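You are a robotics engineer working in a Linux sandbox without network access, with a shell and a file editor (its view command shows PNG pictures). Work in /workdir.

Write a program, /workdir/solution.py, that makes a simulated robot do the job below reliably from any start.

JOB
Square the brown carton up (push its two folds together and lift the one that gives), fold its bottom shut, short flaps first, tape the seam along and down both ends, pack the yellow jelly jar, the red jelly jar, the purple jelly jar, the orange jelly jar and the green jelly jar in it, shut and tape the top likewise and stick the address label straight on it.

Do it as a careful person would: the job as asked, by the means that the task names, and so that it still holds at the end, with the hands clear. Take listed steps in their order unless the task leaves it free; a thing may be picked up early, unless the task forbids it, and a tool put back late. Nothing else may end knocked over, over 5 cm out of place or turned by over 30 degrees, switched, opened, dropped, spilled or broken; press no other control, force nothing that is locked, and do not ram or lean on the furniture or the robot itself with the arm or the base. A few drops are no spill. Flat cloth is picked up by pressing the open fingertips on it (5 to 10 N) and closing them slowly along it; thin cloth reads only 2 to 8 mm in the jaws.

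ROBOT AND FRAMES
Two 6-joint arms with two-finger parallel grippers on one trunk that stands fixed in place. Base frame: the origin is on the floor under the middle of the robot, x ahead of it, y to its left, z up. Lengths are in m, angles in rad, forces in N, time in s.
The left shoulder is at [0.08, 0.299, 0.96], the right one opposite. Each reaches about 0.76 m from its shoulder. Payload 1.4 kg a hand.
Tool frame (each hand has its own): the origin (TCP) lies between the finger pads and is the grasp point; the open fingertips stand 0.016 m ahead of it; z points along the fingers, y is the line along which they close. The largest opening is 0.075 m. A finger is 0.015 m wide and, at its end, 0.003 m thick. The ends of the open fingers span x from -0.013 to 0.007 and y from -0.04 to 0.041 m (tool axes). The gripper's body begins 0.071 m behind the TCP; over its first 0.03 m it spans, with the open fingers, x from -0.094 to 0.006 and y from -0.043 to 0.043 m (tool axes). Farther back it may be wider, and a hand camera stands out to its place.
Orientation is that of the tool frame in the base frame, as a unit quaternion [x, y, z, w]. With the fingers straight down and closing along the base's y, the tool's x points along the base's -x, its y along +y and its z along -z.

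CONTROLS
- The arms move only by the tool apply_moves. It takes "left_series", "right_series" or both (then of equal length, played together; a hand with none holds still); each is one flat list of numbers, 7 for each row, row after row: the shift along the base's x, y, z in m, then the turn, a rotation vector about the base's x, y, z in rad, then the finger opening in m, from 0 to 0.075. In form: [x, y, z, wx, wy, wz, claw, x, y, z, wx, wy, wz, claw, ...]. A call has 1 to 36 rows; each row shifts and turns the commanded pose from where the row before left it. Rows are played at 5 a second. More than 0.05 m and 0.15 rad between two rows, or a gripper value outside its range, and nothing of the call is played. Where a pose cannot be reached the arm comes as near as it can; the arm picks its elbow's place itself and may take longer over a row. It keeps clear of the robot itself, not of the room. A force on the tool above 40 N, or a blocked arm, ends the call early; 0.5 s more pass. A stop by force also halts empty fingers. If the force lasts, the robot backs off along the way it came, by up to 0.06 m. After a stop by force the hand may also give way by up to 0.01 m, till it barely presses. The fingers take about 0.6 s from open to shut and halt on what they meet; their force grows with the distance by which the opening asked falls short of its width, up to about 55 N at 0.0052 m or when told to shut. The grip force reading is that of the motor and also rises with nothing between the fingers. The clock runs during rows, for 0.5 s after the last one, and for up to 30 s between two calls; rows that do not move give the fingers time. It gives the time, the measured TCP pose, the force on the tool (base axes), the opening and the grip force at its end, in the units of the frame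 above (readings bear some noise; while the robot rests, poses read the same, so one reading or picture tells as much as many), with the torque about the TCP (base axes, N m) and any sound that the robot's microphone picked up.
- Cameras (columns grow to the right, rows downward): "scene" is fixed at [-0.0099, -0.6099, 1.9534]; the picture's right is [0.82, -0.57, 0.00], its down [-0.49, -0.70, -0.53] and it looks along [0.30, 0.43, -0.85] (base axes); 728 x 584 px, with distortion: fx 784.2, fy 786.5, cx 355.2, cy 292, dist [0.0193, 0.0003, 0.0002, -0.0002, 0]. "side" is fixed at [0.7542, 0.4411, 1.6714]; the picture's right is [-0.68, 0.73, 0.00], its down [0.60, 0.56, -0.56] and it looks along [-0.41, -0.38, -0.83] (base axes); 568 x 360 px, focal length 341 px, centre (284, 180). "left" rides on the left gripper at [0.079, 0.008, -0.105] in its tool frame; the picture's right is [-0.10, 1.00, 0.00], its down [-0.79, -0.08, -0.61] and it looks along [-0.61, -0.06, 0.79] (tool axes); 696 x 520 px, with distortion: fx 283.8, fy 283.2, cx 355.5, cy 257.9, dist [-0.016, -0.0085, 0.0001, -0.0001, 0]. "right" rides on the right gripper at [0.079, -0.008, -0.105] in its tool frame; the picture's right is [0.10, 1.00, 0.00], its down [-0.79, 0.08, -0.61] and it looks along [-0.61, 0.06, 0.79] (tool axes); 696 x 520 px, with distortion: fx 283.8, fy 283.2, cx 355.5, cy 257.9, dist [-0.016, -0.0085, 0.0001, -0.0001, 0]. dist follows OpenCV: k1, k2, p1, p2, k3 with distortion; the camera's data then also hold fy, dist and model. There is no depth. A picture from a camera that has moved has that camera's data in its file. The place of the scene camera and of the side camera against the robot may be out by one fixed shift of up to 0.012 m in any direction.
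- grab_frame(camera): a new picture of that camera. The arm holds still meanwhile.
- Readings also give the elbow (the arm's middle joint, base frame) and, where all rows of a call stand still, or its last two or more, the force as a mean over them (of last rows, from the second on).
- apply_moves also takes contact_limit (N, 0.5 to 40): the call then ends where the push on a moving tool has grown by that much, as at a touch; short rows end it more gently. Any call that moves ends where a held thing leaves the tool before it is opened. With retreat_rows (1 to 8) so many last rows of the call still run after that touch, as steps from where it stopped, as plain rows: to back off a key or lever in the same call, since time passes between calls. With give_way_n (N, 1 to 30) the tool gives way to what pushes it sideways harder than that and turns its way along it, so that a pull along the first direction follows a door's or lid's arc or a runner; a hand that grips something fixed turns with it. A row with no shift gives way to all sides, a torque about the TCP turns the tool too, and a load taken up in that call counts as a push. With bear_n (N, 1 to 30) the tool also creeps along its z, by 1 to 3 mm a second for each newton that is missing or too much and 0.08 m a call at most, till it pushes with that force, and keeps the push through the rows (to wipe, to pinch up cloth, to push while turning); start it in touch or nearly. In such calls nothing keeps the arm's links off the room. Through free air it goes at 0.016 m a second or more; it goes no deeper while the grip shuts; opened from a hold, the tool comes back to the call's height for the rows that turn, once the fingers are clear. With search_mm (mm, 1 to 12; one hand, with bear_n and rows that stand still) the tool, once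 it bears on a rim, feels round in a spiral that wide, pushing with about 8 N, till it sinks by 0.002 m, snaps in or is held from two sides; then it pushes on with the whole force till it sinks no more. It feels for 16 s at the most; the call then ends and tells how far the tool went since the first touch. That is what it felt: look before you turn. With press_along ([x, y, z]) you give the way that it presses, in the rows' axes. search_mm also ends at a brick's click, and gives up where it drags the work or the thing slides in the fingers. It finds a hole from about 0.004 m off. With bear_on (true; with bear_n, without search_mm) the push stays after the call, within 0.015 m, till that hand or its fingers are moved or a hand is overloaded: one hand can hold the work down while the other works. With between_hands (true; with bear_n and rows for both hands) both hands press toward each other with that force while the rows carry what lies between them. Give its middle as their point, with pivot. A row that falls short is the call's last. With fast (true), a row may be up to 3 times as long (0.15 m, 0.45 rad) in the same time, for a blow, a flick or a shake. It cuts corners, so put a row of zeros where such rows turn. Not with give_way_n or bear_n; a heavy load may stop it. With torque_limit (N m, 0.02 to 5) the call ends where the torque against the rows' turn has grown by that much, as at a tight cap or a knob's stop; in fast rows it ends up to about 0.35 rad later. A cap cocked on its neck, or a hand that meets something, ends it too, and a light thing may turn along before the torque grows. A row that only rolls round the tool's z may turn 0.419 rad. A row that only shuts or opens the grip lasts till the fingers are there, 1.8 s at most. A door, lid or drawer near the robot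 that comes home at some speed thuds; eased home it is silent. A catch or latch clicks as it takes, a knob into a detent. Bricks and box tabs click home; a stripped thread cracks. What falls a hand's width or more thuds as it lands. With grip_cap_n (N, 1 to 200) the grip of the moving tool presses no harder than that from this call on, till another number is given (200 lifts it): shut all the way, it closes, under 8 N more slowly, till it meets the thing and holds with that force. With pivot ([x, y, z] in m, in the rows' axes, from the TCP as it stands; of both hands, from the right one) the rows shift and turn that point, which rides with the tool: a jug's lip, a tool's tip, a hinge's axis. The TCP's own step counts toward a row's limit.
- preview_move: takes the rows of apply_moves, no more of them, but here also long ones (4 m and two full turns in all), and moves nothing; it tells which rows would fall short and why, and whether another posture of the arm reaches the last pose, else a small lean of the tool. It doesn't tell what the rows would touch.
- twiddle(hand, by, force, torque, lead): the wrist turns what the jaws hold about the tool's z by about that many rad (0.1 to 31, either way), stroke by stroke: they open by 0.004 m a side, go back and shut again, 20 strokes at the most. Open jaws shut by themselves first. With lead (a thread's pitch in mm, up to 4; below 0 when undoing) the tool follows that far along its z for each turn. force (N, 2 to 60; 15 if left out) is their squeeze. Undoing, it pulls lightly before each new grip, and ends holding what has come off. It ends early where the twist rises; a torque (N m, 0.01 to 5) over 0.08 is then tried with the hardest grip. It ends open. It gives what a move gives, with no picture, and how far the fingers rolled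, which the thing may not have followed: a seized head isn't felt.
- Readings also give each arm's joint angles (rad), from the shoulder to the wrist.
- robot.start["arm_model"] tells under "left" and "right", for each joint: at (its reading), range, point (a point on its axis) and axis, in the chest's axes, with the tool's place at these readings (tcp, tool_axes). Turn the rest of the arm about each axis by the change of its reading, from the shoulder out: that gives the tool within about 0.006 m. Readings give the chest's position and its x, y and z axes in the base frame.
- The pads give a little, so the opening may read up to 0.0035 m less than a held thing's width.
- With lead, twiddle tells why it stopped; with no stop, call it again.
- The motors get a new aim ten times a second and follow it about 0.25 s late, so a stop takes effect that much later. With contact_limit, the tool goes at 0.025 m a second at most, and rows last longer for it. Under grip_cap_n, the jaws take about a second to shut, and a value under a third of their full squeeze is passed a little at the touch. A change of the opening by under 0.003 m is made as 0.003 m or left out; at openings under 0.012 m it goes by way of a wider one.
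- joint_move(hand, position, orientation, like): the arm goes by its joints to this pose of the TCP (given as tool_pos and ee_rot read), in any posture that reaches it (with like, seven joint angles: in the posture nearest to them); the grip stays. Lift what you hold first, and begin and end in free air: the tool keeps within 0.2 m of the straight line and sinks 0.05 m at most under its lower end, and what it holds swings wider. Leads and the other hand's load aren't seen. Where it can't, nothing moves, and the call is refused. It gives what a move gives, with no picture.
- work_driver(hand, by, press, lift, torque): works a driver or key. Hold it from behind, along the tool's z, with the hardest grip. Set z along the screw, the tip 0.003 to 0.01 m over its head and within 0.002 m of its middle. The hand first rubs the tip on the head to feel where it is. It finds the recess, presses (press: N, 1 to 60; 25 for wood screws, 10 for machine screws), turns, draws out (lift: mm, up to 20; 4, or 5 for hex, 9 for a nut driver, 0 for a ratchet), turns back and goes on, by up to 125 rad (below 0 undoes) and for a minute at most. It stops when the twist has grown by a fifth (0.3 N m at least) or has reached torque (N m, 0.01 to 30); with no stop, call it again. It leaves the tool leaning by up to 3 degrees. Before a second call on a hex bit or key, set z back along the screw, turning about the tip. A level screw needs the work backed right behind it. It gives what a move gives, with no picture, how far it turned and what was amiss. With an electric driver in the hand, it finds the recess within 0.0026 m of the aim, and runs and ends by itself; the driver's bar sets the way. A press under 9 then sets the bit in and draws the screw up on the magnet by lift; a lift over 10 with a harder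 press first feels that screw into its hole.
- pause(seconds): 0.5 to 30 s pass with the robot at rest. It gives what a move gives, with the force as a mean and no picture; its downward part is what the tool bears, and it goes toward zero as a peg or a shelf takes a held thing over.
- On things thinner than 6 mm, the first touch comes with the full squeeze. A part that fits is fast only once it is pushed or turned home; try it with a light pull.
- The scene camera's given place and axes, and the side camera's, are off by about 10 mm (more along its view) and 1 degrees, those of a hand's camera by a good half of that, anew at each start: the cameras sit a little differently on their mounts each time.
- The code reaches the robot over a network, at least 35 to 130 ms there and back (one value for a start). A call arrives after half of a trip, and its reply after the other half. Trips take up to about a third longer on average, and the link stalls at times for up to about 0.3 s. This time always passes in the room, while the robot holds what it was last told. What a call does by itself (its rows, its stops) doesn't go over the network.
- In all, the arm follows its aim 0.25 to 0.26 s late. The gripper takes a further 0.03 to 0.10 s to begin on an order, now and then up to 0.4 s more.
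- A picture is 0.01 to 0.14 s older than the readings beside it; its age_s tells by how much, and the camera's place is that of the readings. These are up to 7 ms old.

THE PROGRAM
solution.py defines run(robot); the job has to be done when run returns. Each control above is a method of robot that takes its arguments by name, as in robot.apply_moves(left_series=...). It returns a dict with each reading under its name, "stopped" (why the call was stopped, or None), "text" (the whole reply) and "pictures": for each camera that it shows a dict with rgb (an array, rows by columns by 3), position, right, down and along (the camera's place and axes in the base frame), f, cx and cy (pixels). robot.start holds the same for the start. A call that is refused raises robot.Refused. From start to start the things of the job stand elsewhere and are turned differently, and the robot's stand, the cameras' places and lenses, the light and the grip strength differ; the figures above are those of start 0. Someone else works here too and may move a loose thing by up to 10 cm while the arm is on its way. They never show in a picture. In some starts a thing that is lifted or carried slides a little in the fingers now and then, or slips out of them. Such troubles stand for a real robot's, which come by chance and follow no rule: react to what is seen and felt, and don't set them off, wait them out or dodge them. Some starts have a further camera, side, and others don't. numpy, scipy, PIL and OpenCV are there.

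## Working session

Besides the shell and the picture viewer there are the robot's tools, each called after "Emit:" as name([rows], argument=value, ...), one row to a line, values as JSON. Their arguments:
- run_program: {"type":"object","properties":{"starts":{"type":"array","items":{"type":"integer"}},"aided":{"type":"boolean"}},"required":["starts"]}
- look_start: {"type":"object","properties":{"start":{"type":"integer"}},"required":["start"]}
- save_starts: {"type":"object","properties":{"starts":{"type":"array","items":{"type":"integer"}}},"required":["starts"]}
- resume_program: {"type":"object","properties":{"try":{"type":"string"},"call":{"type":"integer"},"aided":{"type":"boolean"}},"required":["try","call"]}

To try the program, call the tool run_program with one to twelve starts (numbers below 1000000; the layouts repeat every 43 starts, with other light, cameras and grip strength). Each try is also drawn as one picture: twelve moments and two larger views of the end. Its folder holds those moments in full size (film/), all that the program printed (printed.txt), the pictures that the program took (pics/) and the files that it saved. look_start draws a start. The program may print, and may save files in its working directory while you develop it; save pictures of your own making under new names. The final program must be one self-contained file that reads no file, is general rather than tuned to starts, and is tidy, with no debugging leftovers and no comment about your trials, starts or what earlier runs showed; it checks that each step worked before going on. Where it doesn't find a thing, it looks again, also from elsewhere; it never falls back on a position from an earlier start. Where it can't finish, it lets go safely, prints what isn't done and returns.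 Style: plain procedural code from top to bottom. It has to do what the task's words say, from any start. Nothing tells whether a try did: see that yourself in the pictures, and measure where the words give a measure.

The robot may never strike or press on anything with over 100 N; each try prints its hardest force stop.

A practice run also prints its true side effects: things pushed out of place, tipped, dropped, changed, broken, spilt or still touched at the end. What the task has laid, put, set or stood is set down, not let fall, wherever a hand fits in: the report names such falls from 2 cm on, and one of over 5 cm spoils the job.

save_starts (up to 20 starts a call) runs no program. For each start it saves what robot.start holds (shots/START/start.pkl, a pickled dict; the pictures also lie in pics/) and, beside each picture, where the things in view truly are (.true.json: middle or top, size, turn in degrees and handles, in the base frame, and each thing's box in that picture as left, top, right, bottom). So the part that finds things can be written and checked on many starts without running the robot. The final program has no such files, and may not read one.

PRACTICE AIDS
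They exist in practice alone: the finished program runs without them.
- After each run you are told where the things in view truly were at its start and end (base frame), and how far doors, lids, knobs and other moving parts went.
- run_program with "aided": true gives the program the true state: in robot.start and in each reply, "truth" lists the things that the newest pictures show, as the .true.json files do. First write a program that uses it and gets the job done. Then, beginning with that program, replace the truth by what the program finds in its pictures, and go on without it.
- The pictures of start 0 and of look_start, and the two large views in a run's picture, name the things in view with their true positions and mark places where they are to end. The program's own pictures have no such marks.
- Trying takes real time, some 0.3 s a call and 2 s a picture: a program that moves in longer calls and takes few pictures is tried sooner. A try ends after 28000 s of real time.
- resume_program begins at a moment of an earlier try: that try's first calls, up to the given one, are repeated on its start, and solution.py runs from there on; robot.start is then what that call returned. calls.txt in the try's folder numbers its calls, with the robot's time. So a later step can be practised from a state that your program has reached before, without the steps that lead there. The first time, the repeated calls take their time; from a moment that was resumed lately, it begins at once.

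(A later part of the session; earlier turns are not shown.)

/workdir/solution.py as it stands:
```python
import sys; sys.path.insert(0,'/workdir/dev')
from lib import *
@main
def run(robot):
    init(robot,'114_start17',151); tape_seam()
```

```bash
cd /workdir && ls src dev && wc -l src/* && cat dev/sol.sh dev/steps.sh && cat src/a_base.py src/b_motion.py
```

```text
dev:
__pycache__
ba.py
ba3.py
cam.py
chk1.py
data.py
dry.py
ed.py
fit.py
gauge.py
geo.py
gunk.py
kin.py
kp.py
layouts.py
lib.py
lib0.py
mont.py
ortho.py
post.py
resid.py
retrack.py
search1.py
search2.py
search3.py
search4.py
search5.py
search6.py
search7.py
sol.sh
steps.sh
t.py
t1.py
t2.py
t3.py
t4.py
t5.py
t6.py

src:
a_base.py
b_motion.py
c_room.py
d_carton.py
e_see.py
f_find.py
g_plan.py
h_look.py
i_open.py
j_close.py
k_carry.py
l_tape.py
  241 src/a_base.py
  247 src/b_motion.py
  102 src/c_room.py
   33 src/d_carton.py
  174 src/e_see.py
  183 src/f_find.py
   48 src/g_plan.py
   65 src/h_look.py
  169 src/i_open.py
  171 src/j_close.py
   59 src/k_carry.py
  145 src/l_tape.py
 1637 total
#!/bin/bash
# sol.sh 'body lines' : writes a dev solution.py
{ echo "import sys; sys.path.insert(0,'/workdir/dev')"; echo "from lib import *"; echo "@main"; echo "def run(robot):"; echo "$1" | sed 's/^/    /'; } > /workdir/solution.py
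OPEN="for _ in range(4):
    slide_carton(); open_carton()
    if S.box.skew>25: break
stand_up((0.43,0.03),-120); square_up()"
SHUT="bend_left_flap(); change_holding_hand(); fold_right_flap(); straddle_short_flaps(); fold_long_flaps()"
from types import SimpleNamespace

import cv2
import numpy as np
from scipy import ndimage
from scipy.linalg import block_diag
from scipy.optimize import least_squares
from scipy.sparse import coo_matrix
from scipy.sparse.csgraph import connected_components
from scipy.spatial.distance import cdist
from scipy.spatial.transform import Rotation

LEFT, RIGHT, SCENE = "left", "right", "scene"
HANDS = (LEFT, RIGHT)
SIDE, OTHER = {LEFT: 1.0, RIGHT: -1.0}, {LEFT: RIGHT, RIGHT: LEFT}
EX, EY, EZ = np.eye(3)
rad = np.radians


# ---------------------------------------------------------------- small geometry

def vec(*values):
    return np.array(values, float)


def unit(v):
    return np.asarray(v, float) / np.linalg.norm(v)


def turn(rotvec):
    return Rotation.from_rotvec(rotvec).as_matrix()


def rotvec(R):
    return Rotation.from_matrix(R).as_rotvec()


def rot_x(a):
    c, s = np.cos(a), np.sin(a)
    return np.array([[1, 0, 0], [0, c, -s], [0, s, c]])


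def rot_y(a):
    c, s = np.cos(a), np.sin(a)
    return np.array([[c, 0, s], [0, 1, 0], [-s, 0, c]])


def rot_z(a):
    c, s = np.cos(a), np.sin(a)
    return np.array([[c, -s, 0], [s, c, 0], [0, 0, 1]])


def tool_axes(z, x):
    """Tool orientation with the fingers along z and the camera's side toward x."""
    z = unit(z)
    x = unit(np.asarray(x, float) - z * np.dot(x, z))
    return np.column_stack([x, np.cross(z, x), z])


def pointing(yaw=0.0, tilt=0.0, roll=0.0):
    """Fingers down, tilted outward along the heading yaw, then rolled (degrees)."""
    return rot_z(rad(yaw)) @ rot_y(-rad(tilt)) @ np.diag([-1.0, 1.0, -1.0]) @ rot_z(-rad(roll))


# ---------------------------------------------------------------- arm kinematics
# Joints: base yaw, shoulder, elbow, wrist pitch, wrist yaw, roll.

ARM_BASE = {LEFT: vec(0.06, 0.3, 0.96), RIGHT: vec(0.06, -0.3, 0.96)}
SHOULDER, UPPER_ARM, FOREARM, WRIST = 0.02, 0.264, vec(0.245, 0, 0.06), 0.074
WRIST_TO_TCP = vec(0.044, 0, 0.1663)
TOOL_AT_ZERO = rot_y(np.pi / 2)
JOINT_LOW = vec(-2.5, -1.536, 0.035, -1.536, -1.536, -2.059)
JOINT_HIGH = vec(2.5, 2.059, 3.054, 1.536, 1.536, 2.059)
BACKLASH = rad([0.135, 0, 0, 0, 0.03, 0.035])
STIFFNESS, LEVERS = vec(80, 80, 80, 10, 10, 10), vec(0.6, 0.6, 0.55, 0.26, 0.19, 0.08)
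FLEX = rad([0.03, 0.03, 0.025, 0.25, 0.65, 0.3])
WIDE, TIP, NO_PUSH, NO_LOAD = 0.075, vec(0, 0, 0.016), np.zeros(6), (0.0, np.zeros(3))


def links(hand, q):
    """Shoulder, elbow and wrist with the axes of the links that follow them, then the tool's pose."""
    A = rot_z(q[0])
    shoulder, upper = ARM_BASE[hand] + A[:, 0] * SHOULDER, A @ rot_y(q[1])
    elbow, fore = shoulder + upper[:, 2] * UPPER_ARM, upper @ rot_y(q[2] - np.pi / 2)
    wrist, last = elbow + fore @ FOREARM, fore @ rot_y(q[3])
    R = last @ rot_z(q[4]) @ rot_x(q[5]) @ TOOL_AT_ZERO
    return (shoulder, upper), (elbow, fore), (wrist, last), (wrist + last[:, 0] * WRIST + R @ WRIST_TO_TCP, R)


def forward(hand, q):
    return links(hand, q)[3]


def inverse(hand, p, R):
    """Joint angles for a pose, and by how much the arm could still stretch."""
    w = p - R @ WRIST_TO_TCP - ARM_BASE[hand]
    yaw = np.arctan2(w[1], w[0])
    M = rot_z(-yaw) @ R @ TOOL_AT_ZERO.T
    side = np.arcsin(np.clip(M[1, 0], -1, 1))
    pitch = (np.arctan2(-M[2, 0], M[0, 0]) + np.pi / 2) % (2 * np.pi) - np.pi / 2
    N = (rot_y(pitch) @ rot_z(side)).T @ M
    out = np.hypot(w[0], w[1]) - WRIST * np.cos(pitch) - SHOULDER
    up = w[2] + WRIST * np.sin(pitch)
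    a, b, d = UPPER_ARM, np.linalg.norm(FOREARM), np.hypot(out, up)
    shoulder = np.pi / 2 - np.arctan2(up, out) - np.arccos(np.clip((a * a + d * d - b * b) / (2 * a * d), -1, 1))
    elbow = np.arccos(np.clip((d * d - a * a - b * b) / (2 * a * b), -1, 1)) + np.arctan2(FOREARM[2], FOREARM[0])
    q = vec(yaw, shoulder, elbow, pitch - shoulder - elbow + np.pi / 2, side, np.arctan2(N[2, 1], N[1, 1]))
    return q, a + b - d


def joint_readings(hand, reply):
    j, s = reply[hand + "_joint angles"], SIDE[hand]
    return vec(-s * j[0], j[1], j[3], j[4], s * (j[5] - np.pi / 2), -s * j[6])


def sag(q):
    """How far the links hang behind their motors under the arm's own weight."""
    forearm = q[1] + q[2] - np.pi / 2
    pitch = forearm + q[3]
    on_yaw = -0.48 * np.sin(pitch) * np.sin(q[4])
    on_pitch = np.cos(pitch) * (1.14 + 0.48 * np.cos(q[4]))
    on_elbow = on_pitch + 20.3 * (rot_y(forearm) @ FOREARM)[0]
    on_shoulder = on_elbow + 8.5 * np.sin(q[1])
    return rad([0, 0.3 + 0.03 * on_shoulder, 0.15 + 0.025 * on_elbow, 0.25 * on_pitch + 0.15 * np.tanh(on_pitch / 0.03),
                0.65 * on_yaw + 0.06 * np.tanh(on_yaw / 0.03), 0])


# ---------------------------------------------------------------- cameras

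def lens(picture):
    K = np.array([[picture["f"], 0, picture["cx"]], [0, picture.get("fy", picture["f"]), picture["cy"]], [0, 0, 1]])
    return K, np.array(picture.get("dist", np.zeros(5)), float)


def camera_axes(picture):
    return Rotation.from_matrix(np.column_stack([picture["right"], picture["down"], picture["along"]])).as_matrix()


def normalised(picture, pixels):
    K, dist = lens(picture)
    xy = cv2.undistortPoints(np.asarray(pixels, float).reshape(-1, 1, 2), K, dist).reshape(-1, 2)
    return np.column_stack([xy, np.ones(len(xy))])


def features(picture):
    grey = cv2.createCLAHE(2.0, (6, 6)).apply(cv2.cvtColor(picture["rgb"], cv2.COLOR_RGB2GRAY))
    mask = np.full(grey.shape, 255, np.uint8)
    fingers = np.array([[-105, -55], [-55, -55], [-60, 100], [50, 100], [45, -55], [95, -55],
                        [235, 110], [205, 400], [-235, 400], [-255, 110]])
    cv2.fillPoly(mask, [(fingers * picture["f"] / 284 + [picture["cx"], picture["cy"]]).astype(np.int32)], 0)
    points, descriptors = cv2.SIFT_create(1800, contrastThreshold=0.02).detectAndCompute(grey, mask)
    if len(points) < 10:
        return np.zeros((0, 3)), np.zeros((0, 128), np.float32)
    return normalised(picture, [k.pt for k in points]), np.sqrt(descriptors / descriptors.sum(1, keepdims=True))


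def matches(a, b):
    """Index pairs of the features that two pictures share and that fit one rigid motion."""
    if min(len(a[0]), len(b[0])) < 10:
        return []
    likeness = a[1] @ b[1].T
    rows, best = np.arange(len(likeness)), likeness.argmax(1)
    mutual = likeness.argmax(0)[best] == rows
    first = likeness[rows, best].copy()
    likeness[rows, best] = 0
    keep = np.flatnonzero(mutual & (1 - first < 0.6 * (1 - likeness.max(1))))
    if len(keep) < 15:
        return []
    _, fits = cv2.findEssentialMat(a[0][keep, :2], b[0][best[keep], :2], np.eye(3), cv2.RANSAC, 0.999, 0.003, 400)
    if fits is None or fits.sum() < 12:
        return []
    return [(k, best[k]) for k in keep[fits[:, 0] > 0]]


def tracks(views):
    """For each feature seen in several views: its ray in each view, and which views show it."""
    found = [features(v) for v in views]
    first = np.cumsum([0] + [len(f[0]) for f in found])
    links = np.array([(first[i] + a, first[j] + b) for i in range(len(views)) for j in range(i)
                      for a, b in matches(found[i], found[j])], int).reshape(-1, 2)
    count, track = connected_components(coo_matrix((np.ones(len(links)), links.T), (first[-1], first[-1])), False)
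    view = np.repeat(np.arange(len(views)), np.diff(first))
    rays, seen = np.ones((count, len(views), 3)), np.zeros((count, len(views)), int)
    rays[track, view] = np.vstack([f[0] for f in found])
    np.add.at(seen, (track, view), 1)
    keep = (seen.max(1) == 1) & (seen.sum(1) >= 2)
    return rays[keep], seen[keep] > 0


def hand_camera_pose(view, errors):
    """True place and axes of a hand's camera, given that arm's twelve errors."""
    q = view["joints"]
    p, R = forward(view["hand"], q + sag(q) + view["slack"] + errors[:6])
    return p + R @ (view["mount"][0] + errors[6:9]), R @ turn(errors[9:12]) @ view["mount"][1]


def solve_errors(views):
    """Bundle adjustment: the joint offsets and camera mounts under which all shared features line up."""
    n = len(views)
    rays, seen = tracks(views)
    spread = np.r_[np.tile(np.r_[rad([2, 0.2, 0.2, 4, 4, 3]), [0.004] * 3, rad([0.5] * 3)], 2),
                   np.tile([0.0003] * 3 + [0.001] * 3, n)]

    def poses(x):
        out = [hand_camera_pose(v, x[:12] if v["hand"] == LEFT else x[12:24]) for v in views]
        own = x[24:].reshape(n, 6)
        return np.array([c for c, _ in out]) + own[:, :3], turn(own[:, 3:]) @ np.array([A for _, A in out])

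    x = np.zeros(len(spread))
    for step, scale in enumerate(np.repeat([20, 8, 3, 1.5, 1.0, 0.7, 0.7], 4)):
        place, axes = poses(x)
        if step <= 16 and step % 4 == 0:
            d = np.einsum("nij,pnj->pni", axes, rays / np.linalg.norm(rays, axis=2, keepdims=True))
            across = (np.eye(3) - d[..., None] * d[..., None, :]) * seen[..., None, None]
            points = np.linalg.solve(across.sum(1) + 1e-9 * np.eye(3), (across @ place[..., None]).sum(1))[..., 0]
        offset = points[:, None] - place
        local = np.einsum("nji,pnj->pni", axes, offset)
        depth = np.maximum(local[..., 2:], 0.05)
        miss = 284 * (local[..., :2] / depth - rays[..., :2])
        size = np.linalg.norm(miss, axis=2)
        ahead = ~(seen & (local[..., 2] < 0.08)).any(1, keepdims=True)
        w = seen * ahead / np.hypot(scale, size)
        by_point = 284 * (w[..., None] / depth)[..., None] * (
            axes.transpose(0, 2, 1)[:, :2] - (local[..., :2] / depth)[..., None] * axes[:, None, :, 2])
        by_pose = np.concatenate([-by_point, np.cross(by_point, offset[:, :, None])], 3)
        miss *= w[..., None]
        slack = np.linalg.inv(np.einsum("pnki,pnkj->pij", by_point, by_point) + 0.25 * np.eye(3))
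        shared = np.einsum("pnki,pnkj->pnij", by_pose, by_point).reshape(len(rays), 6 * n, 3)
        pull = np.einsum("pnki,pnk->pi", by_point, miss)
        H = block_diag(*np.einsum("pnki,pnkj->nij", by_pose, by_pose)) - np.tensordot(shared @ slack, shared, ([0, 2], [0, 2]))
        g = np.einsum("pnki,pnk->ni", by_pose, miss).ravel() - np.einsum("pai,pi->a", shared @ slack, pull)
        chain = np.eye(6 * n, len(x), 24)
        for k in range(24):
            p, A = poses(x + 1e-5 * (np.arange(len(x)) == k))
            chain[:, k] = np.column_stack([p - place, rotvec(A @ axes.transpose(0, 2, 1))]).ravel() / 1e-5
        H = chain.T @ H @ chain + np.diag(spread ** -2)
        dx = -np.linalg.solve(H, chain.T @ g + x / spread ** 2)
        x += dx
        points -= np.einsum("pij,pj->pi", slack, pull + np.einsum("pai,a->pi", shared, chain @ dx))
    fits = seen & ahead & (size < 1.0)
    return {LEFT: x[:12], RIGHT: x[12:24]}, np.linalg.inv(H)[:24, :24], points[fits.sum(1) >= 3]


# ---------------------------------------------------------------- moving the arms
# Poses are given as they truly are; the arm's errors are taken out on the way to the robot.

S = SimpleNamespace()


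class Trouble(Exception):
    """A step did not work."""


def begin(robot):
    S.robot, S.reply, S.box, S.things = robot, robot.start, None, {}
    S.errors = {LEFT: np.zeros(12), RIGHT: np.zeros(12), SCENE: np.zeros(6)}
    S.joints = {h: joint_readings(h, S.reply) for h in HANDS}
    S.slack = {h: np.zeros(6) for h in HANDS}
    S.trim = {h: np.zeros(6) for h in HANDS}
    S.load = {h: NO_LOAD for h in HANDS}
    S.held = {h: balls() for h in HANDS}
    S.grip = {h: None for h in HANDS}
    S.adrift = set()
    S.aim = {h: (None, None, WIDE, NO_PUSH) for h in HANDS}
    S.command = {h: read_pose(h) for h in HANDS}
    S.aim = {h: (*where(h), min(opening(h), WIDE), NO_PUSH) for h in HANDS}


def call(name, **arguments):
    reply = getattr(S.robot, name)(**arguments)
    S.reply = {**S.reply, **reply} if name == "grab_frame" else reply
    for h in HANDS:
        q = joint_readings(h, S.reply)
        S.slack[h] = np.clip(S.slack[h] - (q - S.joints[h]), -BACKLASH, BACKLASH)
        S.joints[h] = q
    return reply


def read_pose(hand):
    return np.array(S.reply[hand + "_tool_pos"]), Rotation.from_quat(S.reply[hand + "_ee_rot"]).as_matrix()


def where(hand):
    q = S.joints[hand]
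    return forward(hand, q + sag(q) + S.slack[hand] + S.errors[hand][:6] - FLEX * torques(hand, q, S.aim[hand][3]))


def opening(hand):
    return S.reply[hand + "_opening"]


def force(hand):
    return np.array(S.reply.get(hand + "_mean force", S.reply[hand + "_ft_force"]))


def motor_angles(hand, p, R):
    q, stretch = inverse(hand, p, R)
    return q - sag(q) - S.errors[hand][:6], stretch


def reserve(hand, p, R):
    """Least distance of any joint from its limit at this pose; below zero it is out of reach."""
    q, stretch = motor_angles(hand, p, R)
    return min((q - JOINT_LOW).min(), (JOINT_HIGH - q).min(), 8 * stretch)


def jacobian(hand, q):
    """Motion of the fingertips and turn of the hand per joint."""
    p, R = forward(hand, q)
    moved = [forward(hand, q + 1e-5 * d) for d in np.eye(6)]
    return np.column_stack([np.r_[p1 - p + (R1 - R) @ TIP, rotvec(R1 @ R.T)] for p1, R1 in moved]) / 1e-5


def torques(hand, q, push):
    """What the joints exert to push with the fingertips and to bear the hand's load."""
    weight, middle = S.load[hand]
    lever = forward(hand, q)[1] @ (middle - TIP)
    return jacobian(hand, q).T @ (push + weight * np.r_[EZ, np.cross(lever, EZ)])


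def command_for(hand, p, R, push):
    """The pose to command so that the soft arm rests at p, R while it exerts push."""
    q = motor_angles(hand, p, R)[0]
    if push.any() or S.load[hand][0]:
        q = q + torques(hand, q, push) * (1 / STIFFNESS + FLEX)
    return forward(hand, np.clip(q + S.trim[hand], JOINT_LOW, JOINT_HIGH))


def pose(hand, p=None, R=None, claw=None, push=None):
    """A waypoint; what is left out stays as the hand is aimed now."""
    if push is not None and len(push) == 3:
        push = np.r_[push, 0, 0, 0]
    return tuple(old if new is None else new for old, new in zip(S.aim[hand], (p, R, claw, push)))


def blend(a, b, share):
    return a[0] + share * (b[0] - a[0]), turn(share * rotvec(b[1] @ a[1].T)) @ a[1]


def between(a, b, share):
    return *blend(a, b, share), b[2], a[3] + share * (b[3] - a[3])


def rows_along(paths, speed):
    """Rows for hands that pass their waypoints together, at speed m/s."""
    rows, last = {h: [] for h in paths}, {h: S.aim[h] for h in paths}
    for k in range(max(map(len, paths.values()))):
        goal = {h: path[min(k, len(path) - 1)] for h, path in paths.items()}
        count = max(max(np.linalg.norm(goal[h][0] - last[h][0]) / (speed / 5), np.linalg.norm(goal[h][3] - last[h][3]) / 3,
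                        np.linalg.norm(rotvec(goal[h][1] @ last[h][1].T)) / min(0.13, 0.05 + speed / 2)) for h in paths)
        count = max(1, int(np.ceil(count - 1e-6)))
        for h in paths:
            rows[h] += [between(last[h], goal[h], (i + 1) / count) for i in range(count)]
        last = goal
    return rows


def swing(hand, goal, start=None):
    """Waypoints that take the arm to a pose by turning each joint evenly."""
    q0, q1 = (inverse(hand, *w[:2])[0] for w in (start or S.aim[hand], goal))
    return [(*forward(hand, q), *goal[2:]) for q in np.linspace(q0, q1, 1 + max(1, int(abs(q1 - q0).max() / 0.25)))[1:]]


def play(rows, **options):
    """Plays the rows and tells why they were stopped, or None."""
    for first in range(0, len(next(iter(rows.values()))), 36):
        series, commands = {}, {}
        for h in rows:
            commands[h], numbers = [S.command[h]], []
            for p, R, claw, push in rows[h][first:first + 36]:
                (p0, R0), (p1, R1) = commands[h][-1], command_for(h, p, R, push)
                share = 1 / max(1, np.linalg.norm(p1 - p0) / 0.049, np.linalg.norm(rotvec(R1 @ R0.T)) / 0.148)
                shift, spin = share * (p1 - p0), share * rotvec(R1 @ R0.T)
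                commands[h].append((p0 + shift, turn(spin) @ R0))
                numbers += [*shift, *spin, np.clip(claw, 0, WIDE)]
            series[h + "_series"] = [float(v) for v in numbers]
        stopped = call("apply_moves", **series, **options)["stopped"]
        for h in rows:
            aims = [S.aim[h]] + rows[h][first:first + 36]
            S.command[h], S.aim[h] = commands[h][-1], aims[-1]
            if stopped or any(key.startswith(h + " hand out of reach") for key in S.reply):
                S.adrift.add(h)
            if stopped:
                S.command[h] = read_pose(h)
                S.aim[h], S.trim[h] = (*where(h), aims[-1][2], NO_PUSH), np.zeros(6)
        if stopped:
            return stopped
    return None


def move_both(paths, speed=0.2, **options):
    return play(rows_along(paths, speed), **options)


def move(hand, *path, speed=0.2, **options):
    return move_both({hand: path}, speed, **options)


def go(hand, p=None, R=None, claw=None, push=None, speed=0.2, **options):
    return move(hand, pose(hand, p, R, claw, push), speed=speed, **options)


def shift(hand, by, **options):
    return go(hand, S.aim[hand][0] + by, **options)


def miss(hand):
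    """By how much the fingertips and the hand's turn fall short of their aim, apart from the way that it pushes."""
    (p, R), (goal, axes, _, push) = where(hand), S.aim[hand]
    short = goal - p + (axes - R) @ TIP
    if push[:3].any():
        short -= unit(push[:3]) * (short @ unit(push[:3]))
    return np.r_[short, rotvec(axes @ R.T)]


def settle(*hands, within=0.0015, most=6):
    """Nudges the motors, with up to most newtons, until friction and load no longer keep the hands off their aims."""
    for _ in range(5):
        off = [h for h in hands if np.linalg.norm(miss(h) * (1, 1, 1, 0.1, 0.1, 0.1)) > within]
        if not off:
            return
        for h in off:
            J = jacobian(h, S.joints[h])
            trim = S.trim[h] + 0.8 * np.linalg.solve(J.T @ J + 1e-5 * np.eye(6), J.T @ miss(h))
            S.trim[h] = trim / max(1, np.max(abs(trim * STIFFNESS) / (most * LEVERS)))
        move_both({h: [S.aim[h]] * 2 for h in off})


def ease(*hands):
    """The hands stay, but push no more."""
    for hand in hands:
        S.trim[hand] = np.zeros(6)
    move_both({h: [pose(h, push=NO_PUSH)] * 2 for h in hands})


def anchor(hand):
    """In free air: makes the robot's commanded pose known again."""
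    S.adrift.discard(hand)
    S.trim[hand], S.aim[hand] = np.zeros(6), (*where(hand), S.aim[hand][2], NO_PUSH)
    S.command[hand] = p, R = command_for(hand, *S.aim[hand][:2], NO_PUSH)
    call("joint_move", hand=hand, position=p.tolist(), orientation=Rotation.from_matrix(R).as_quat().tolist())


def look(camera, picture=None):
    """A picture with what is needed to place it."""
    view = dict(picture or call("grab_frame", camera=camera)["pictures"][camera], hand=camera)
    view["smooth"] = cv2.GaussianBlur(view["rgb"].astype(np.float32), (0, 0), 0.7)
    view["arms"] = np.vstack([pose_balls(h, (*where(h), opening(h))) for h in HANDS if h != camera])
    if camera in HANDS:
        q = S.joints[camera]
        p, R = forward(camera, q)
        view.update(joints=q, slack=S.slack[camera] - FLEX * torques(camera, q, S.aim[camera][3]), claw=opening(camera),
                    mount=(R.T @ (view["position"] - p), R.T @ camera_axes(view)))
    return place_view(view)


def place_view(view):
    errors = S.errors[view["hand"]]
    if view["hand"] in HANDS:
        view["place"], view["axes"] = hand_camera_pose(view, errors)
    else:
        view["place"], view["axes"] = view["position"] + errors[:3], turn(errors[3:]) @ camera_axes(view)
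    view["free"] = free_pixels(view)
    return view


# x, y, z of the left hand, its tilt outward, its lean and its roll; the right hand mirrors them.
SURVEY = [(0.29, 0.42, 1.00, -8, 0, -35), (0.29, 0.44, 0.95, 25, -15, 10), (0.43, 0.34, 1.04, 30, -15, -50),
          (0.35, 0.24, 0.95, 35, -35, -90), (0.39, 0.15, 0.97, 10, -30, -70), (0.47, 0.20, 1.02, 27, -5, 80),
          (0.37, 0.27, 0.93, 25, -10, 70), (0.24, 0.23, 0.95, 50, 25, 80), (0.30, 0.22, 1.02, 5, 10, 0)]


def survey_pose(hand, x, y, z, tilt, lean, roll):
    s = SIDE[hand]
    R = rot_z(np.arctan2(s * (y - 0.3), x - 0.06)) @ rot_y(-rad(tilt)) @ rot_x(rad(s * lean)) @ pointing() @ rot_z(rad(s * roll))
    return vec(x, s * y, z), R, WIDE, NO_PUSH


def calibrate():
    """Looks over the table from many sides and learns the arms' errors from the pictures."""
    views = [look(h, S.robot.start["pictures"][h]) for h in HANDS]
    for entry in SURVEY:
        move_both({h: [survey_pose(h, *entry)] * 2 for h in HANDS})
        views += [look(h) for h in HANDS]
    errors, S.doubt, S.points = solve_errors(views)
    S.errors.update(errors)
    S.aim = {h: (*where(h), WIDE, NO_PUSH) for h in HANDS}
    return [place_view(v) for v in views]
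```

```bash
cd /workdir && cat src/c_room.py src/d_carton.py src/g_plan.py src/h_look.py src/k_carry.py src/l_tape.py
```

```text
# ---------------------------------------------------------------- keeping clear
# The arms are balls (x, y, z, radius); everything else is boxes (middle, axes, half sizes).

def balls(*rows):
    return np.array(rows, float).reshape(-1, 4)


UPPER_BALLS = balls(*[(0, 0, z, 0.045) for z in (0.09, 0.15, 0.21, 0.264)])
FORE_BALLS = balls(*[(x, 0, 0.06, 0.036) for x in (0.03, 0.08, 0.13, 0.18)])
WRIST_BALLS = balls((0, 0.015, 0, 0.04), (0, -0.015, 0, 0.04), (0.03, 0, 0.06, 0.03), (WRIST, 0, 0.07, 0.04))
PALM_BALLS = balls(*[(x, y, -0.058, 0.02) for x in (-0.01, -0.044, -0.078) for y in (-0.028, 0.028)],
                   *[(-0.044, 0, z, 0.036) for z in (-0.09, -0.125, -0.16, -0.185)],
                   (0.015, 0, -0.112, 0.012), (0.045, 0, -0.112, 0.012), (0.085, 0.01, -0.112, 0.024), (0.085, -0.01, -0.112, 0.024))
FINGER_BALLS = balls((0, 0.002, 0.011, 0.006), *[(x, 0.006, -0.004, 0.008) for x in (0.001, -0.014, -0.029)],
                     *[(x, 0.01, -0.022, 0.012) for x in (-0.003, -0.027, -0.05)],
                     *[(x, 0.015, -0.039, 0.016) for x in (-0.007, -0.04, -0.074)])
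ROBOT_BOXES = [(vec(0, 0, 0.76), np.eye(3), vec(0.15, 0.41, 0.1)), (vec(-0.02, 0, 1.1), np.eye(3), vec(0.1, 0.12, 0.3))]


def placed(group, p, R):
    return np.column_stack([group[:, :3] @ R.T + p, group[:, 3]])


def arm_balls(hand, q, claw):
    finger = FINGER_BALLS + (0, claw / 2, 0, 0)
    tool = np.vstack([PALM_BALLS, finger, finger * (1, -1, 1, 1), S.held[hand]])
    return np.vstack([placed(g, *frame) for g, frame in zip((UPPER_BALLS, FORE_BALLS, WRIST_BALLS, tool), links(hand, q))])


def pose_balls(hand, waypoint):
    return arm_balls(hand, inverse(hand, *waypoint[:2])[0], waypoint[2])


def gaps(group, boxes, others=balls()):
    """For each ball, its distance from the nearest box or other ball."""
    gap = np.full(group.shape[:-1], 1.0)
    for middle, axes, half in boxes:
        out = abs((group[..., :3] - middle) @ axes) - half
        gap = np.minimum(gap, np.linalg.norm(np.maximum(out, 0), axis=-1) + np.minimum(out.max(-1), 0))
    if len(others):
        apart = cdist(group[..., :3].reshape(-1, 3), others[:, :3]) - others[:, 3]
        gap = np.minimum(gap, apart.min(1).reshape(gap.shape))
    return gap - group[..., 3]


def slab(top, beyond=-1.0):
    return vec(beyond + 1, 0, top - 0.5), np.eye(3), vec(1, 2, 0.5)


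def other_arm(hand):
    return pose_balls(OTHER[hand], S.aim[OTHER[hand]])


def route(hand, goal):
    """Joint angles of a short way to the goal on which every part of the arm keeps or gains room."""
    claw = max(goal[2], S.aim[hand][2])
    ends = np.array([inverse(hand, *w[:2])[0] for w in (S.aim[hand], goal)])
    groups = [([slab(S.table + CLUTTER, 0.26), slab(S.table + 0.3, BACK)], balls()), (ROBOT_BOXES, balls()),
              (carton_boxes(), balls()), ([], other_arm(hand))]
    at_ends = np.array([arm_balls(hand, q, claw) for q in ends])
    room_at_ends = [gaps(at_ends, *g) for g in groups]

    def cost(vias):
        corners = np.vstack([ends[0], vias, ends[1]])
        steps = abs(np.diff(corners, axis=0)).max(1)
        way = np.vstack([np.linspace(a, b, 2 + int(d / 0.09))[1:] for a, b, d in zip(corners, corners[1:], steps)])
        swept = np.array([arm_balls(hand, q, claw) for q in way])
        away = np.linalg.norm(swept[:, None, :, :3] - at_ends[:, :, :3], axis=3)
        outward = np.einsum("nbi,in->nb", swept[:, 12:, :2] - ARM_BASE[hand][:2], [np.cos(way[:, 0]), np.sin(way[:, 0])])
        lack = max(0, (0.06 + swept[:, 12:, 3] - outward).max())
        for group, room in zip(groups, room_at_ends):
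            need = np.minimum(0.03, (room - 0.006 + 0.15 * away).min(1))
            lack += max(0, (need - gaps(swept, *group)).max())
        return lack, steps.sum()

    low, high = JOINT_LOW + 0.15 + S.errors[hand][:6], JOINT_HIGH - 0.15 + S.errors[hand][:6]
    best = np.linspace(*ends, 4)[1:3]
    lack, length = cost(best)
    chance = np.random.default_rng(0)
    for attempt in range(600):
        if lack < 0.001 and (attempt == 0 or attempt > 40):
            break
        change = chance.normal(0, chance.choice([0.04, 0.12, 0.35]), (2, 6)) * chance.integers(0, 2, (2, 6))
        trial = np.clip(best + (change[0] if attempt % 3 == 0 else change), low, high)
        result = cost(trial)
        if 100 * result[0] + result[1] < 100 * lack + length:
            best, (lack, length) = trial, result
    if lack > 0.012:
        raise Trouble(f"no free way for the {hand} arm")
    return np.vstack([ends[0], best, ends[1]])


def travel(hand, goal, speed=0.25):
    """Takes the hand through free air to a pose."""
    if hand in S.adrift:
        anchor(hand)
    corners = route(hand, goal)
    way = np.vstack([np.linspace(a, b, 2 + int(abs(b - a).max() / 0.12))[1:] for a, b in zip(corners, corners[1:])])
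    S.trim[hand] = np.zeros(6)
    return move(hand, *[(*forward(hand, q), goal[2], NO_PUSH) for q in way], speed=speed)


# ---------------------------------------------------------------- the carton's shape
# Its frame: u along the seam, w across it, z out of the opening that is worked on, origin in that opening's middle.
# Flaps, in this order: at -u, +u (the short ones), -w, +w (the long ones); they stand at 0 and lie shut at 90 degrees.

HALF_LENGTH, HALF_WIDTH, WALL, FLAP, CARD = 0.11, 0.075, 0.101, 0.076, 0.0035
CLUTTER, BACK = 0.075, 0.7
LYING, STANDING = rot_x(np.pi / 2), np.eye(3)


def carton(x, y, table, yaw, skew, flaps, stance, under):
    """The carton at rest on the table, with its walls and flaps as boxes."""
    across = vec(np.cos(rad(skew)), np.sin(rad(skew)), 0)
    aslant = vec(across[1], -across[0], 0)
    parts = []
    for k, (to, along, half, out) in enumerate([(-HALF_LENGTH * EX, across, HALF_WIDTH, -aslant), (HALF_LENGTH * EX, across, HALF_WIDTH, aslant),
                                                (-HALF_WIDTH * across, EX, HALF_LENGTH, -EY), (HALF_WIDTH * across, EX, HALF_LENGTH, EY)]):
        sunk = CARD * (k < 2)
        parts.append((to + out * CARD / 2 - EZ * WALL / 2, (along, EZ, out), (half, WALL / 2 - sunk)))
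        for up, a, hinge in ((EZ, rad(flaps[k]), 0), (-EZ, rad(under), WALL)):
            lies, face = up * np.cos(a) - out * np.sin(a), out * np.cos(a) + up * np.sin(a)
            parts.append((to - EZ * hinge - up * sunk + face * CARD / 2 + lies * FLAP / 2, (along, lies, face), (half - 0.003, FLAP / 2)))
    axes = rot_z(rad(yaw)) @ stance
    height = CARD + (HALF_WIDTH * across[1] if stance[2, 2] < 0.5 else WALL + (FLAP - CARD) * (under < 45))
    middle = vec(x, y, table + height)
    boxes = [(middle + axes @ m, axes @ np.array(A).T, vec(*half, CARD / 2)) for m, A, half in parts]
    return SimpleNamespace(middle=middle, axes=axes, table=table, yaw=yaw, skew=skew, flaps=np.array(flaps, float),
                           stance=stance, under=under, boxes=boxes)


def carton_boxes():
    return S.box.boxes if S.box else []


# ---------------------------------------------------------------- choosing poses

def frame(middle, axes):
    return SimpleNamespace(middle=middle, axes=axes)


def on(base, tip, R, claw=0.0, push=(0, 0, 0)):
    """A waypoint in a frame such as the carton's: the fingertips' place, the hand's axes, its opening and its push."""
    R = base.axes @ R
    return base.middle + base.axes @ tip - R @ TIP, R, claw, np.r_[base.axes @ push, 0, 0, 0]


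def tip_in(base, hand):
    p, R = where(hand)
    return (p + R @ TIP - base.middle) @ base.axes


def backed(waypoint, by):
    p, R, claw, _ = waypoint
    return p - by * R[:, 2], R, claw, NO_PUSH


def thing_boxes(*but):
    return [box for name, known in S.things.items() if name not in but for box in known.boxes]


def spare(hand, waypoints, boxes=(), others=balls()):
    """How well the arm fits at these poses: 1 is amply, below 0 not at all."""
    least = min(min(reserve(hand, *w[:2]) for w in waypoints) / 0.12, 1)
    if least < 0:
        return least - 10
    group = np.array([pose_balls(hand, w) for w in waypoints])
    room = gaps(group, [*boxes, *ROBOT_BOXES, slab(S.table - 0.005), slab(S.table + 0.3, BACK + 0.03)], others)
    return min(least, (room / np.minimum(0.4 * group[..., 3], 0.01)).min())


def choose(options, worth, enough=0.8):
    """The first option that is good enough, or else the best one, with its worth."""
    best = (None, -np.inf)
    for option in options:
        value = worth(option)
        if value > best[1]:
            best = (option, value)
        if value >= enough:
            break
    return best


# ---------------------------------------------------------------- looking

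CAMERAS, USUAL_TABLE = (LEFT, RIGHT, SCENE), 0.735


def rest_pose(hand):
    """Out of the way, with the camera on the working place."""
    return vec(0.28, 0.28 * SIDE[hand], S.table + 0.27), pointing(-45 * SIDE[hand], 22), WIDE, NO_PUSH


def rest(*hands):
    for hand in hands:
        travel(hand, rest_pose(hand))


def look_around():
    """Pictures from many sides, taken with the hands that hold nothing."""
    views = []
    for hand in (h for h in HANDS if S.aim[h][2] > 0 or not S.load[h][0]):
        for entry in SURVEY[1:7]:
            if spare(hand, [survey_pose(hand, *entry)], carton_boxes(), other_arm(hand)) >= 1:
                travel(hand, survey_pose(hand, *entry))
                views.append(look(hand))
        rest(hand)
    return views + [look(SCENE)]


def survey():
    views = calibrate()
    S.table = USUAL_TABLE
    for _ in range(2):
        S.box = S.box or find_flat_carton(views, S.table, 0.01)
        S.table = S.box.table if S.box else S.table
        for name in (GUN, LABEL, *JARS):
            found = S.things.get(name) or find_thing(views, name)
            if found:
                S.things[name] = found
        missing = [name for name in (GUN, LABEL, *JARS) if name not in S.things] + ["carton"] * (not S.box)
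        if not missing:
            break
        views += [v for v in look_around() if v["hand"] in HANDS]
    else:
        raise Trouble("not found: " + ", ".join(missing))
    rest(*HANDS)
    place_scene_camera(look(SCENE))


def see_carton(place=0.008, yaw=3, skew=0, flaps=0, cameras=CAMERAS):
    """Brings what is known of the carton up to date."""
    expect(table=S.table)
    box, score = follow_carton([look(c) for c in cameras], S.box, place, yaw, skew, flaps)
    if score < 0.42:
        box, score = follow_carton([look(c) for c in CAMERAS], S.box, 0.05, 15, 2 * skew, 2 * np.asarray(flaps))
    if score < 0.42:
        raise Trouble("the carton is not to be seen")
    S.box = box


def expect(**changes):
    """Notes what a step should have done to the carton."""
    box = S.box
    S.box = carton(**{**dict(x=box.middle[0], y=box.middle[1], table=box.table, yaw=box.yaw, skew=box.skew, flaps=box.flaps,
                             stance=box.stance, under=box.under), **changes})


# ---------------------------------------------------------------- carrying things

GUN_BALLS = np.vstack([balls(*[(x, 0.0335, 0, 0.017) for x in (-0.275, -0.25, -0.225, -0.2, -0.175)], (-0.035, 0.02, 0, 0.028),
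                             (0, 0, 0.015, 0.013), (0, 0, -0.015, 0.013), (-0.005, 0.045, 0, 0.026)),
                       np.c_[circle(ROLL, 0.028, 6)[0], [0.028] * 6]])
BODIES = {GUN: (GUN_BALLS, 3.7, vec(-0.114, 0.044, 0)), LABEL: (balls(), 0.0, 0 * EZ),
          **{name: (balls((0, 0, 0.024, 0.025), (0, 0, 0.042, 0.025)), 1.2, 0.03 * EZ) for name in JARS}}


def hold(hand, name, p, R):
    """Notes how a thing lies in the hand."""
    place, axes = where(hand)
    S.grip[hand] = grip = SimpleNamespace(name=name, p=(p - place) @ axes, R=axes.T @ R)
    shape, weight, middle = BODIES[name]
    S.held[hand], S.load[hand] = placed(shape, grip.p, grip.R), (weight, grip.p + grip.R @ middle)
    S.things.pop(name, None)


def unhold(hand):
    S.grip[hand], S.held[hand], S.load[hand] = None, balls(), NO_LOAD


def held_pose(hand):
    p, R = where(hand)
    return p + R @ S.grip[hand].p, R @ S.grip[hand].R


def bring(hand, p, R, push=0 * EZ):
    """The waypoint that puts the held thing at this pose, where it pushes with its origin."""
    axes = R @ S.grip[hand].R.T
    place = p - axes @ S.grip[hand].p
    return place, axes, S.aim[hand][2], np.r_[push, np.cross(p - place - axes @ TIP, push)]


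def see_thing(name, hand):
    """Looks at a thing from close by; tells how far it is from where it was thought to be."""
    old = S.things[name]
    found = find_thing([look(hand), look(SCENE)], name, old.p) or find_thing(look_around(), name)
    if not found:
        raise Trouble(f"the {name} is not to be seen")
    S.things[name] = found
    note("thing", name, herr(name, found.p, found.R))
    return np.linalg.norm(found.p - old.p) + 0.15 * np.linalg.norm(rotvec(found.R @ old.R.T))


def approach(hand, name, grip_on, back):
    """Brings the open hand before a thing, which may have been moved meanwhile, and gives the pose for gripping it."""
    for _ in range(4):
        travel(hand, backed(grip_on(S.things[name]), back))
        before = S.aim[hand][0]
        if see_thing(name, hand) < 0.015 and S.aim[hand][0] is before:
            return grip_on(S.things[name])
    raise Trouble(f"the {name} does not keep its place")


def close(hand):
    move(hand, *[pose(hand, claw=0.0)] * 3)


# ---------------------------------------------------------------- taping

GUN_GRIPS = {RIGHT: (vec(-0.196, 0.0335, 0.003), pointing(0, 30)), LEFT: (vec(-0.239, 0.0335, 0.005), tool_axes(rot_y(rad(10)) @ EZ, EX))}
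HANDOVER_AXES = rot_z(rad(8)) @ rot_y(rad(5)) @ rot_x(rad(90))
HANDOVER = vec(0.39, -0.03, 1.07) - HANDOVER_AXES @ (-0.22, 0.0335, 0), HANDOVER_AXES
ROLLER, LEG, TAPE_FORCE, DROOP = 0.012, 0.042, 5.5, 2.5
END = {RIGHT: 1.0, LEFT: -1.0}


def gun_grip(hand, p, R, claw):
    return p + R @ GUN_GRIPS[hand][0], R @ GUN_GRIPS[hand][1], claw, NO_PUSH


def holds_gun(hand):
    return holds(hand, 0.015, 0.03)


def hold_gun(hand, p, R, droop=0.0):
    """The pads turn the handle flush with them; held level, the gun then droops between them."""
    place, axes = where(hand)
    gripped = (place - p) @ R * (1, 0, 1) + HANDLE[0] * EY
    R = turn(np.cross(R[:, 1], axes[:, 1] * np.sign(R[:, 1] @ axes[:, 1]))) @ R @ rot_y(rad(droop))
    hold(hand, GUN, place - R @ gripped, R)


def take_gun():
    goal = approach(RIGHT, GUN, lambda gun: gun_grip(RIGHT, gun.p, gun.R, 0.055), 0.06)
    S.gun_place = gun = S.things[GUN]
    move(RIGHT, backed(goal, 0.04), goal, speed=0.06)
    settle(RIGHT)
    close(RIGHT)
    if not holds_gun(RIGHT):
        raise Trouble("the tape gun was missed")
    hold_gun(RIGHT, gun.p, gun.R, DROOP)
    move(RIGHT, bring(RIGHT, gun.p + 0.02 * EZ, gun.R), bring(RIGHT, gun.p + 0.09 * EZ, gun.R), speed=0.1)


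def put_gun_back():
    p, R = S.gun_place.p, S.gun_place.R
    hold_gun(RIGHT, *held_pose(RIGHT), DROOP)
    travel(RIGHT, bring(RIGHT, p + 0.07 * EZ, R))
    move(RIGHT, bring(RIGHT, p + 0.012 * EZ, R), speed=0.08)
    settle(RIGHT)
    move(RIGHT, bring(RIGHT, p - 0.002 * EZ, R), speed=0.03)
    unhold(RIGHT)
    move(RIGHT, *[S.aim[RIGHT]] * 2, *[pose(RIGHT, claw=0.05)] * 3)
    S.things[GUN] = thing(GUN, p, R)
    move(RIGHT, backed(S.aim[RIGHT], 0.07), speed=0.1)


def hand_over(giver):
    taker = OTHER[giver]
    travel(giver, bring(giver, *HANDOVER))
    travel(taker, backed(gun_grip(taker, *HANDOVER, 0.06), 0.07))
    p, R = held_pose(giver)
    move(taker, gun_grip(taker, p, R, 0.06), speed=0.08)
    settle(taker)
    close(taker)
    if not holds_gun(taker):
        raise Trouble("the tape gun was missed")
    hold_gun(taker, *held_pose(giver))
    unhold(giver)
    move_both({taker: [S.aim[taker]] * 5, giver: [S.aim[giver]] * 2 + [pose(giver, claw=0.06)] * 3})
    move(giver, backed(S.aim[giver], 0.08), speed=0.1)


def roller(hand, along, z, lean, w=0.0, push=(0, 0)):
    """The roller on the seam, at this distance from the middle toward the hand's end; the handle leans back by lean from upright."""
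    out = END[hand] * EX
    ahead = -(out * np.sin(rad(lean)) + EZ * np.cos(rad(lean)))
    axes = np.column_stack([ahead, np.cross(np.cross(out, EZ), ahead), np.cross(out, EZ)])
    return bring(hand, S.box.middle + S.box.axes @ (along * out + (0, w, z)), S.box.axes @ axes, S.box.axes @ (push[0] * out + push[1] * EZ))


def roll(hand, *path, speed=0.04):
    """Rolls while the other hand keeps the carton from sliding; tells if tape was heard coming off."""
    if move_both(braced(hand, path), speed) or not holds_gun(hand):
        raise Trouble("the tape gun was stopped")
    note("roll", ((held_pose(hand)[0] - S.box.middle) @ S.box.axes * 1000).round(), herr(GUN, *held_pose(hand)), terr(S.box), S.reply.get("heard", ""))
    return "rip" in str(S.reply.get("heard"))


def tape_end_wall(hand, lean):
    """Lays tape up the end wall; tells the roller's place across the seam at which it took."""
    wall = HALF_LENGTH + CARD + ROLLER
    for w in (0, -0.007, 0.007, -0.014, 0.014):
        move(hand, roller(hand, wall + 0.012, -LEG, lean, w), speed=0.06)
        settle(hand, within=0.001, most=4)
        roll(hand, roller(hand, wall - 0.006, -LEG, lean, w), speed=0.03)
        started = roll(hand, *[roller(hand, wall, z, lean, w, (-TAPE_FORCE, 0)) for z in (-LEG, -LEG + 0.012)], speed=0.02)
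        if started:
            roll(hand, *[roller(hand, wall, z, lean, w, (-f, 0)) for z, f in ((-0.014, TAPE_FORCE), (-0.006, 3), (-0.003, 0))], speed=0.025)
            return w
        roll(hand, roller(hand, wall + 0.012, -LEG + 0.012, lean, w))
    raise Trouble("the tape did not stick")


def lay_strip(hand, stop, lean):
    """One strip, up the end wall and along the seam to stop."""
    w, top = tape_end_wall(hand, lean), CARD + ROLLER
    roll(hand, *[roller(hand, *place, lean, w) for place in ((0.128, 0.012), (0.116, 0.027), (0.094, 0.027), (0.094, top - 0.008))], speed=0.05)
    laid = [roll(hand, roller(hand, along, top - 0.003, lean + 3, w, (0, -TAPE_FORCE)), speed=0.03) for along in np.linspace(0.094, stop, 5)]
    roll(hand, roller(hand, stop, top - 0.003, lean + 12, w, (0, -2)), roller(hand, stop, top + 0.015, lean + 16, w), speed=0.03)
    roll(hand, roller(hand, stop + 0.02, 0.06, lean + 14, w), roller(hand, stop + 0.05, 0.12, lean + 12, w), speed=0.08)
    if not all(laid[2:]):
        raise Trouble("the tape did not stick along the seam")


def hover(hand, lean):
    travel(hand, roller(hand, 0.16, 0.0, lean))
    move(hand, roller(hand, 0.15, -LEG, lean), speed=0.1)


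def press_top(hand, u, R):
    """Open fingertips on both sides of the seam keep the carton in place."""
    travel(hand, at(u, 0, 0.05, R, 0.04))
    see_carton(0.005, 2)
    move(hand, at(u, 0, 0.012, R, 0.04), at(u, 0, 0.001, R, 0.04), speed=0.05)
    go(hand, push=-ROOF_FORCE * EZ)


def lift_off(hand):
    ease(hand)
    shift(hand, 0.06 * EZ, speed=0.08)


def tape_seam():
    """The left hand holds the flaps down at first. Each hand lays a strip from its end; the two overlap in the middle."""
    take_gun()
    hover(RIGHT, 28)
    see_carton(0.003, 1)
    lay_strip(RIGHT, 0.022, 28)
    lift_off(LEFT)
    rest(LEFT)
    hand_over(RIGHT)
    hover(LEFT, 25)
    press_top(RIGHT, 0.085, pointing(180, 45))
    lay_strip(LEFT, -0.045, 25)
    lift_off(RIGHT)
    rest(RIGHT)
    hand_over(LEFT)
    rest(LEFT)
    put_gun_back()
```

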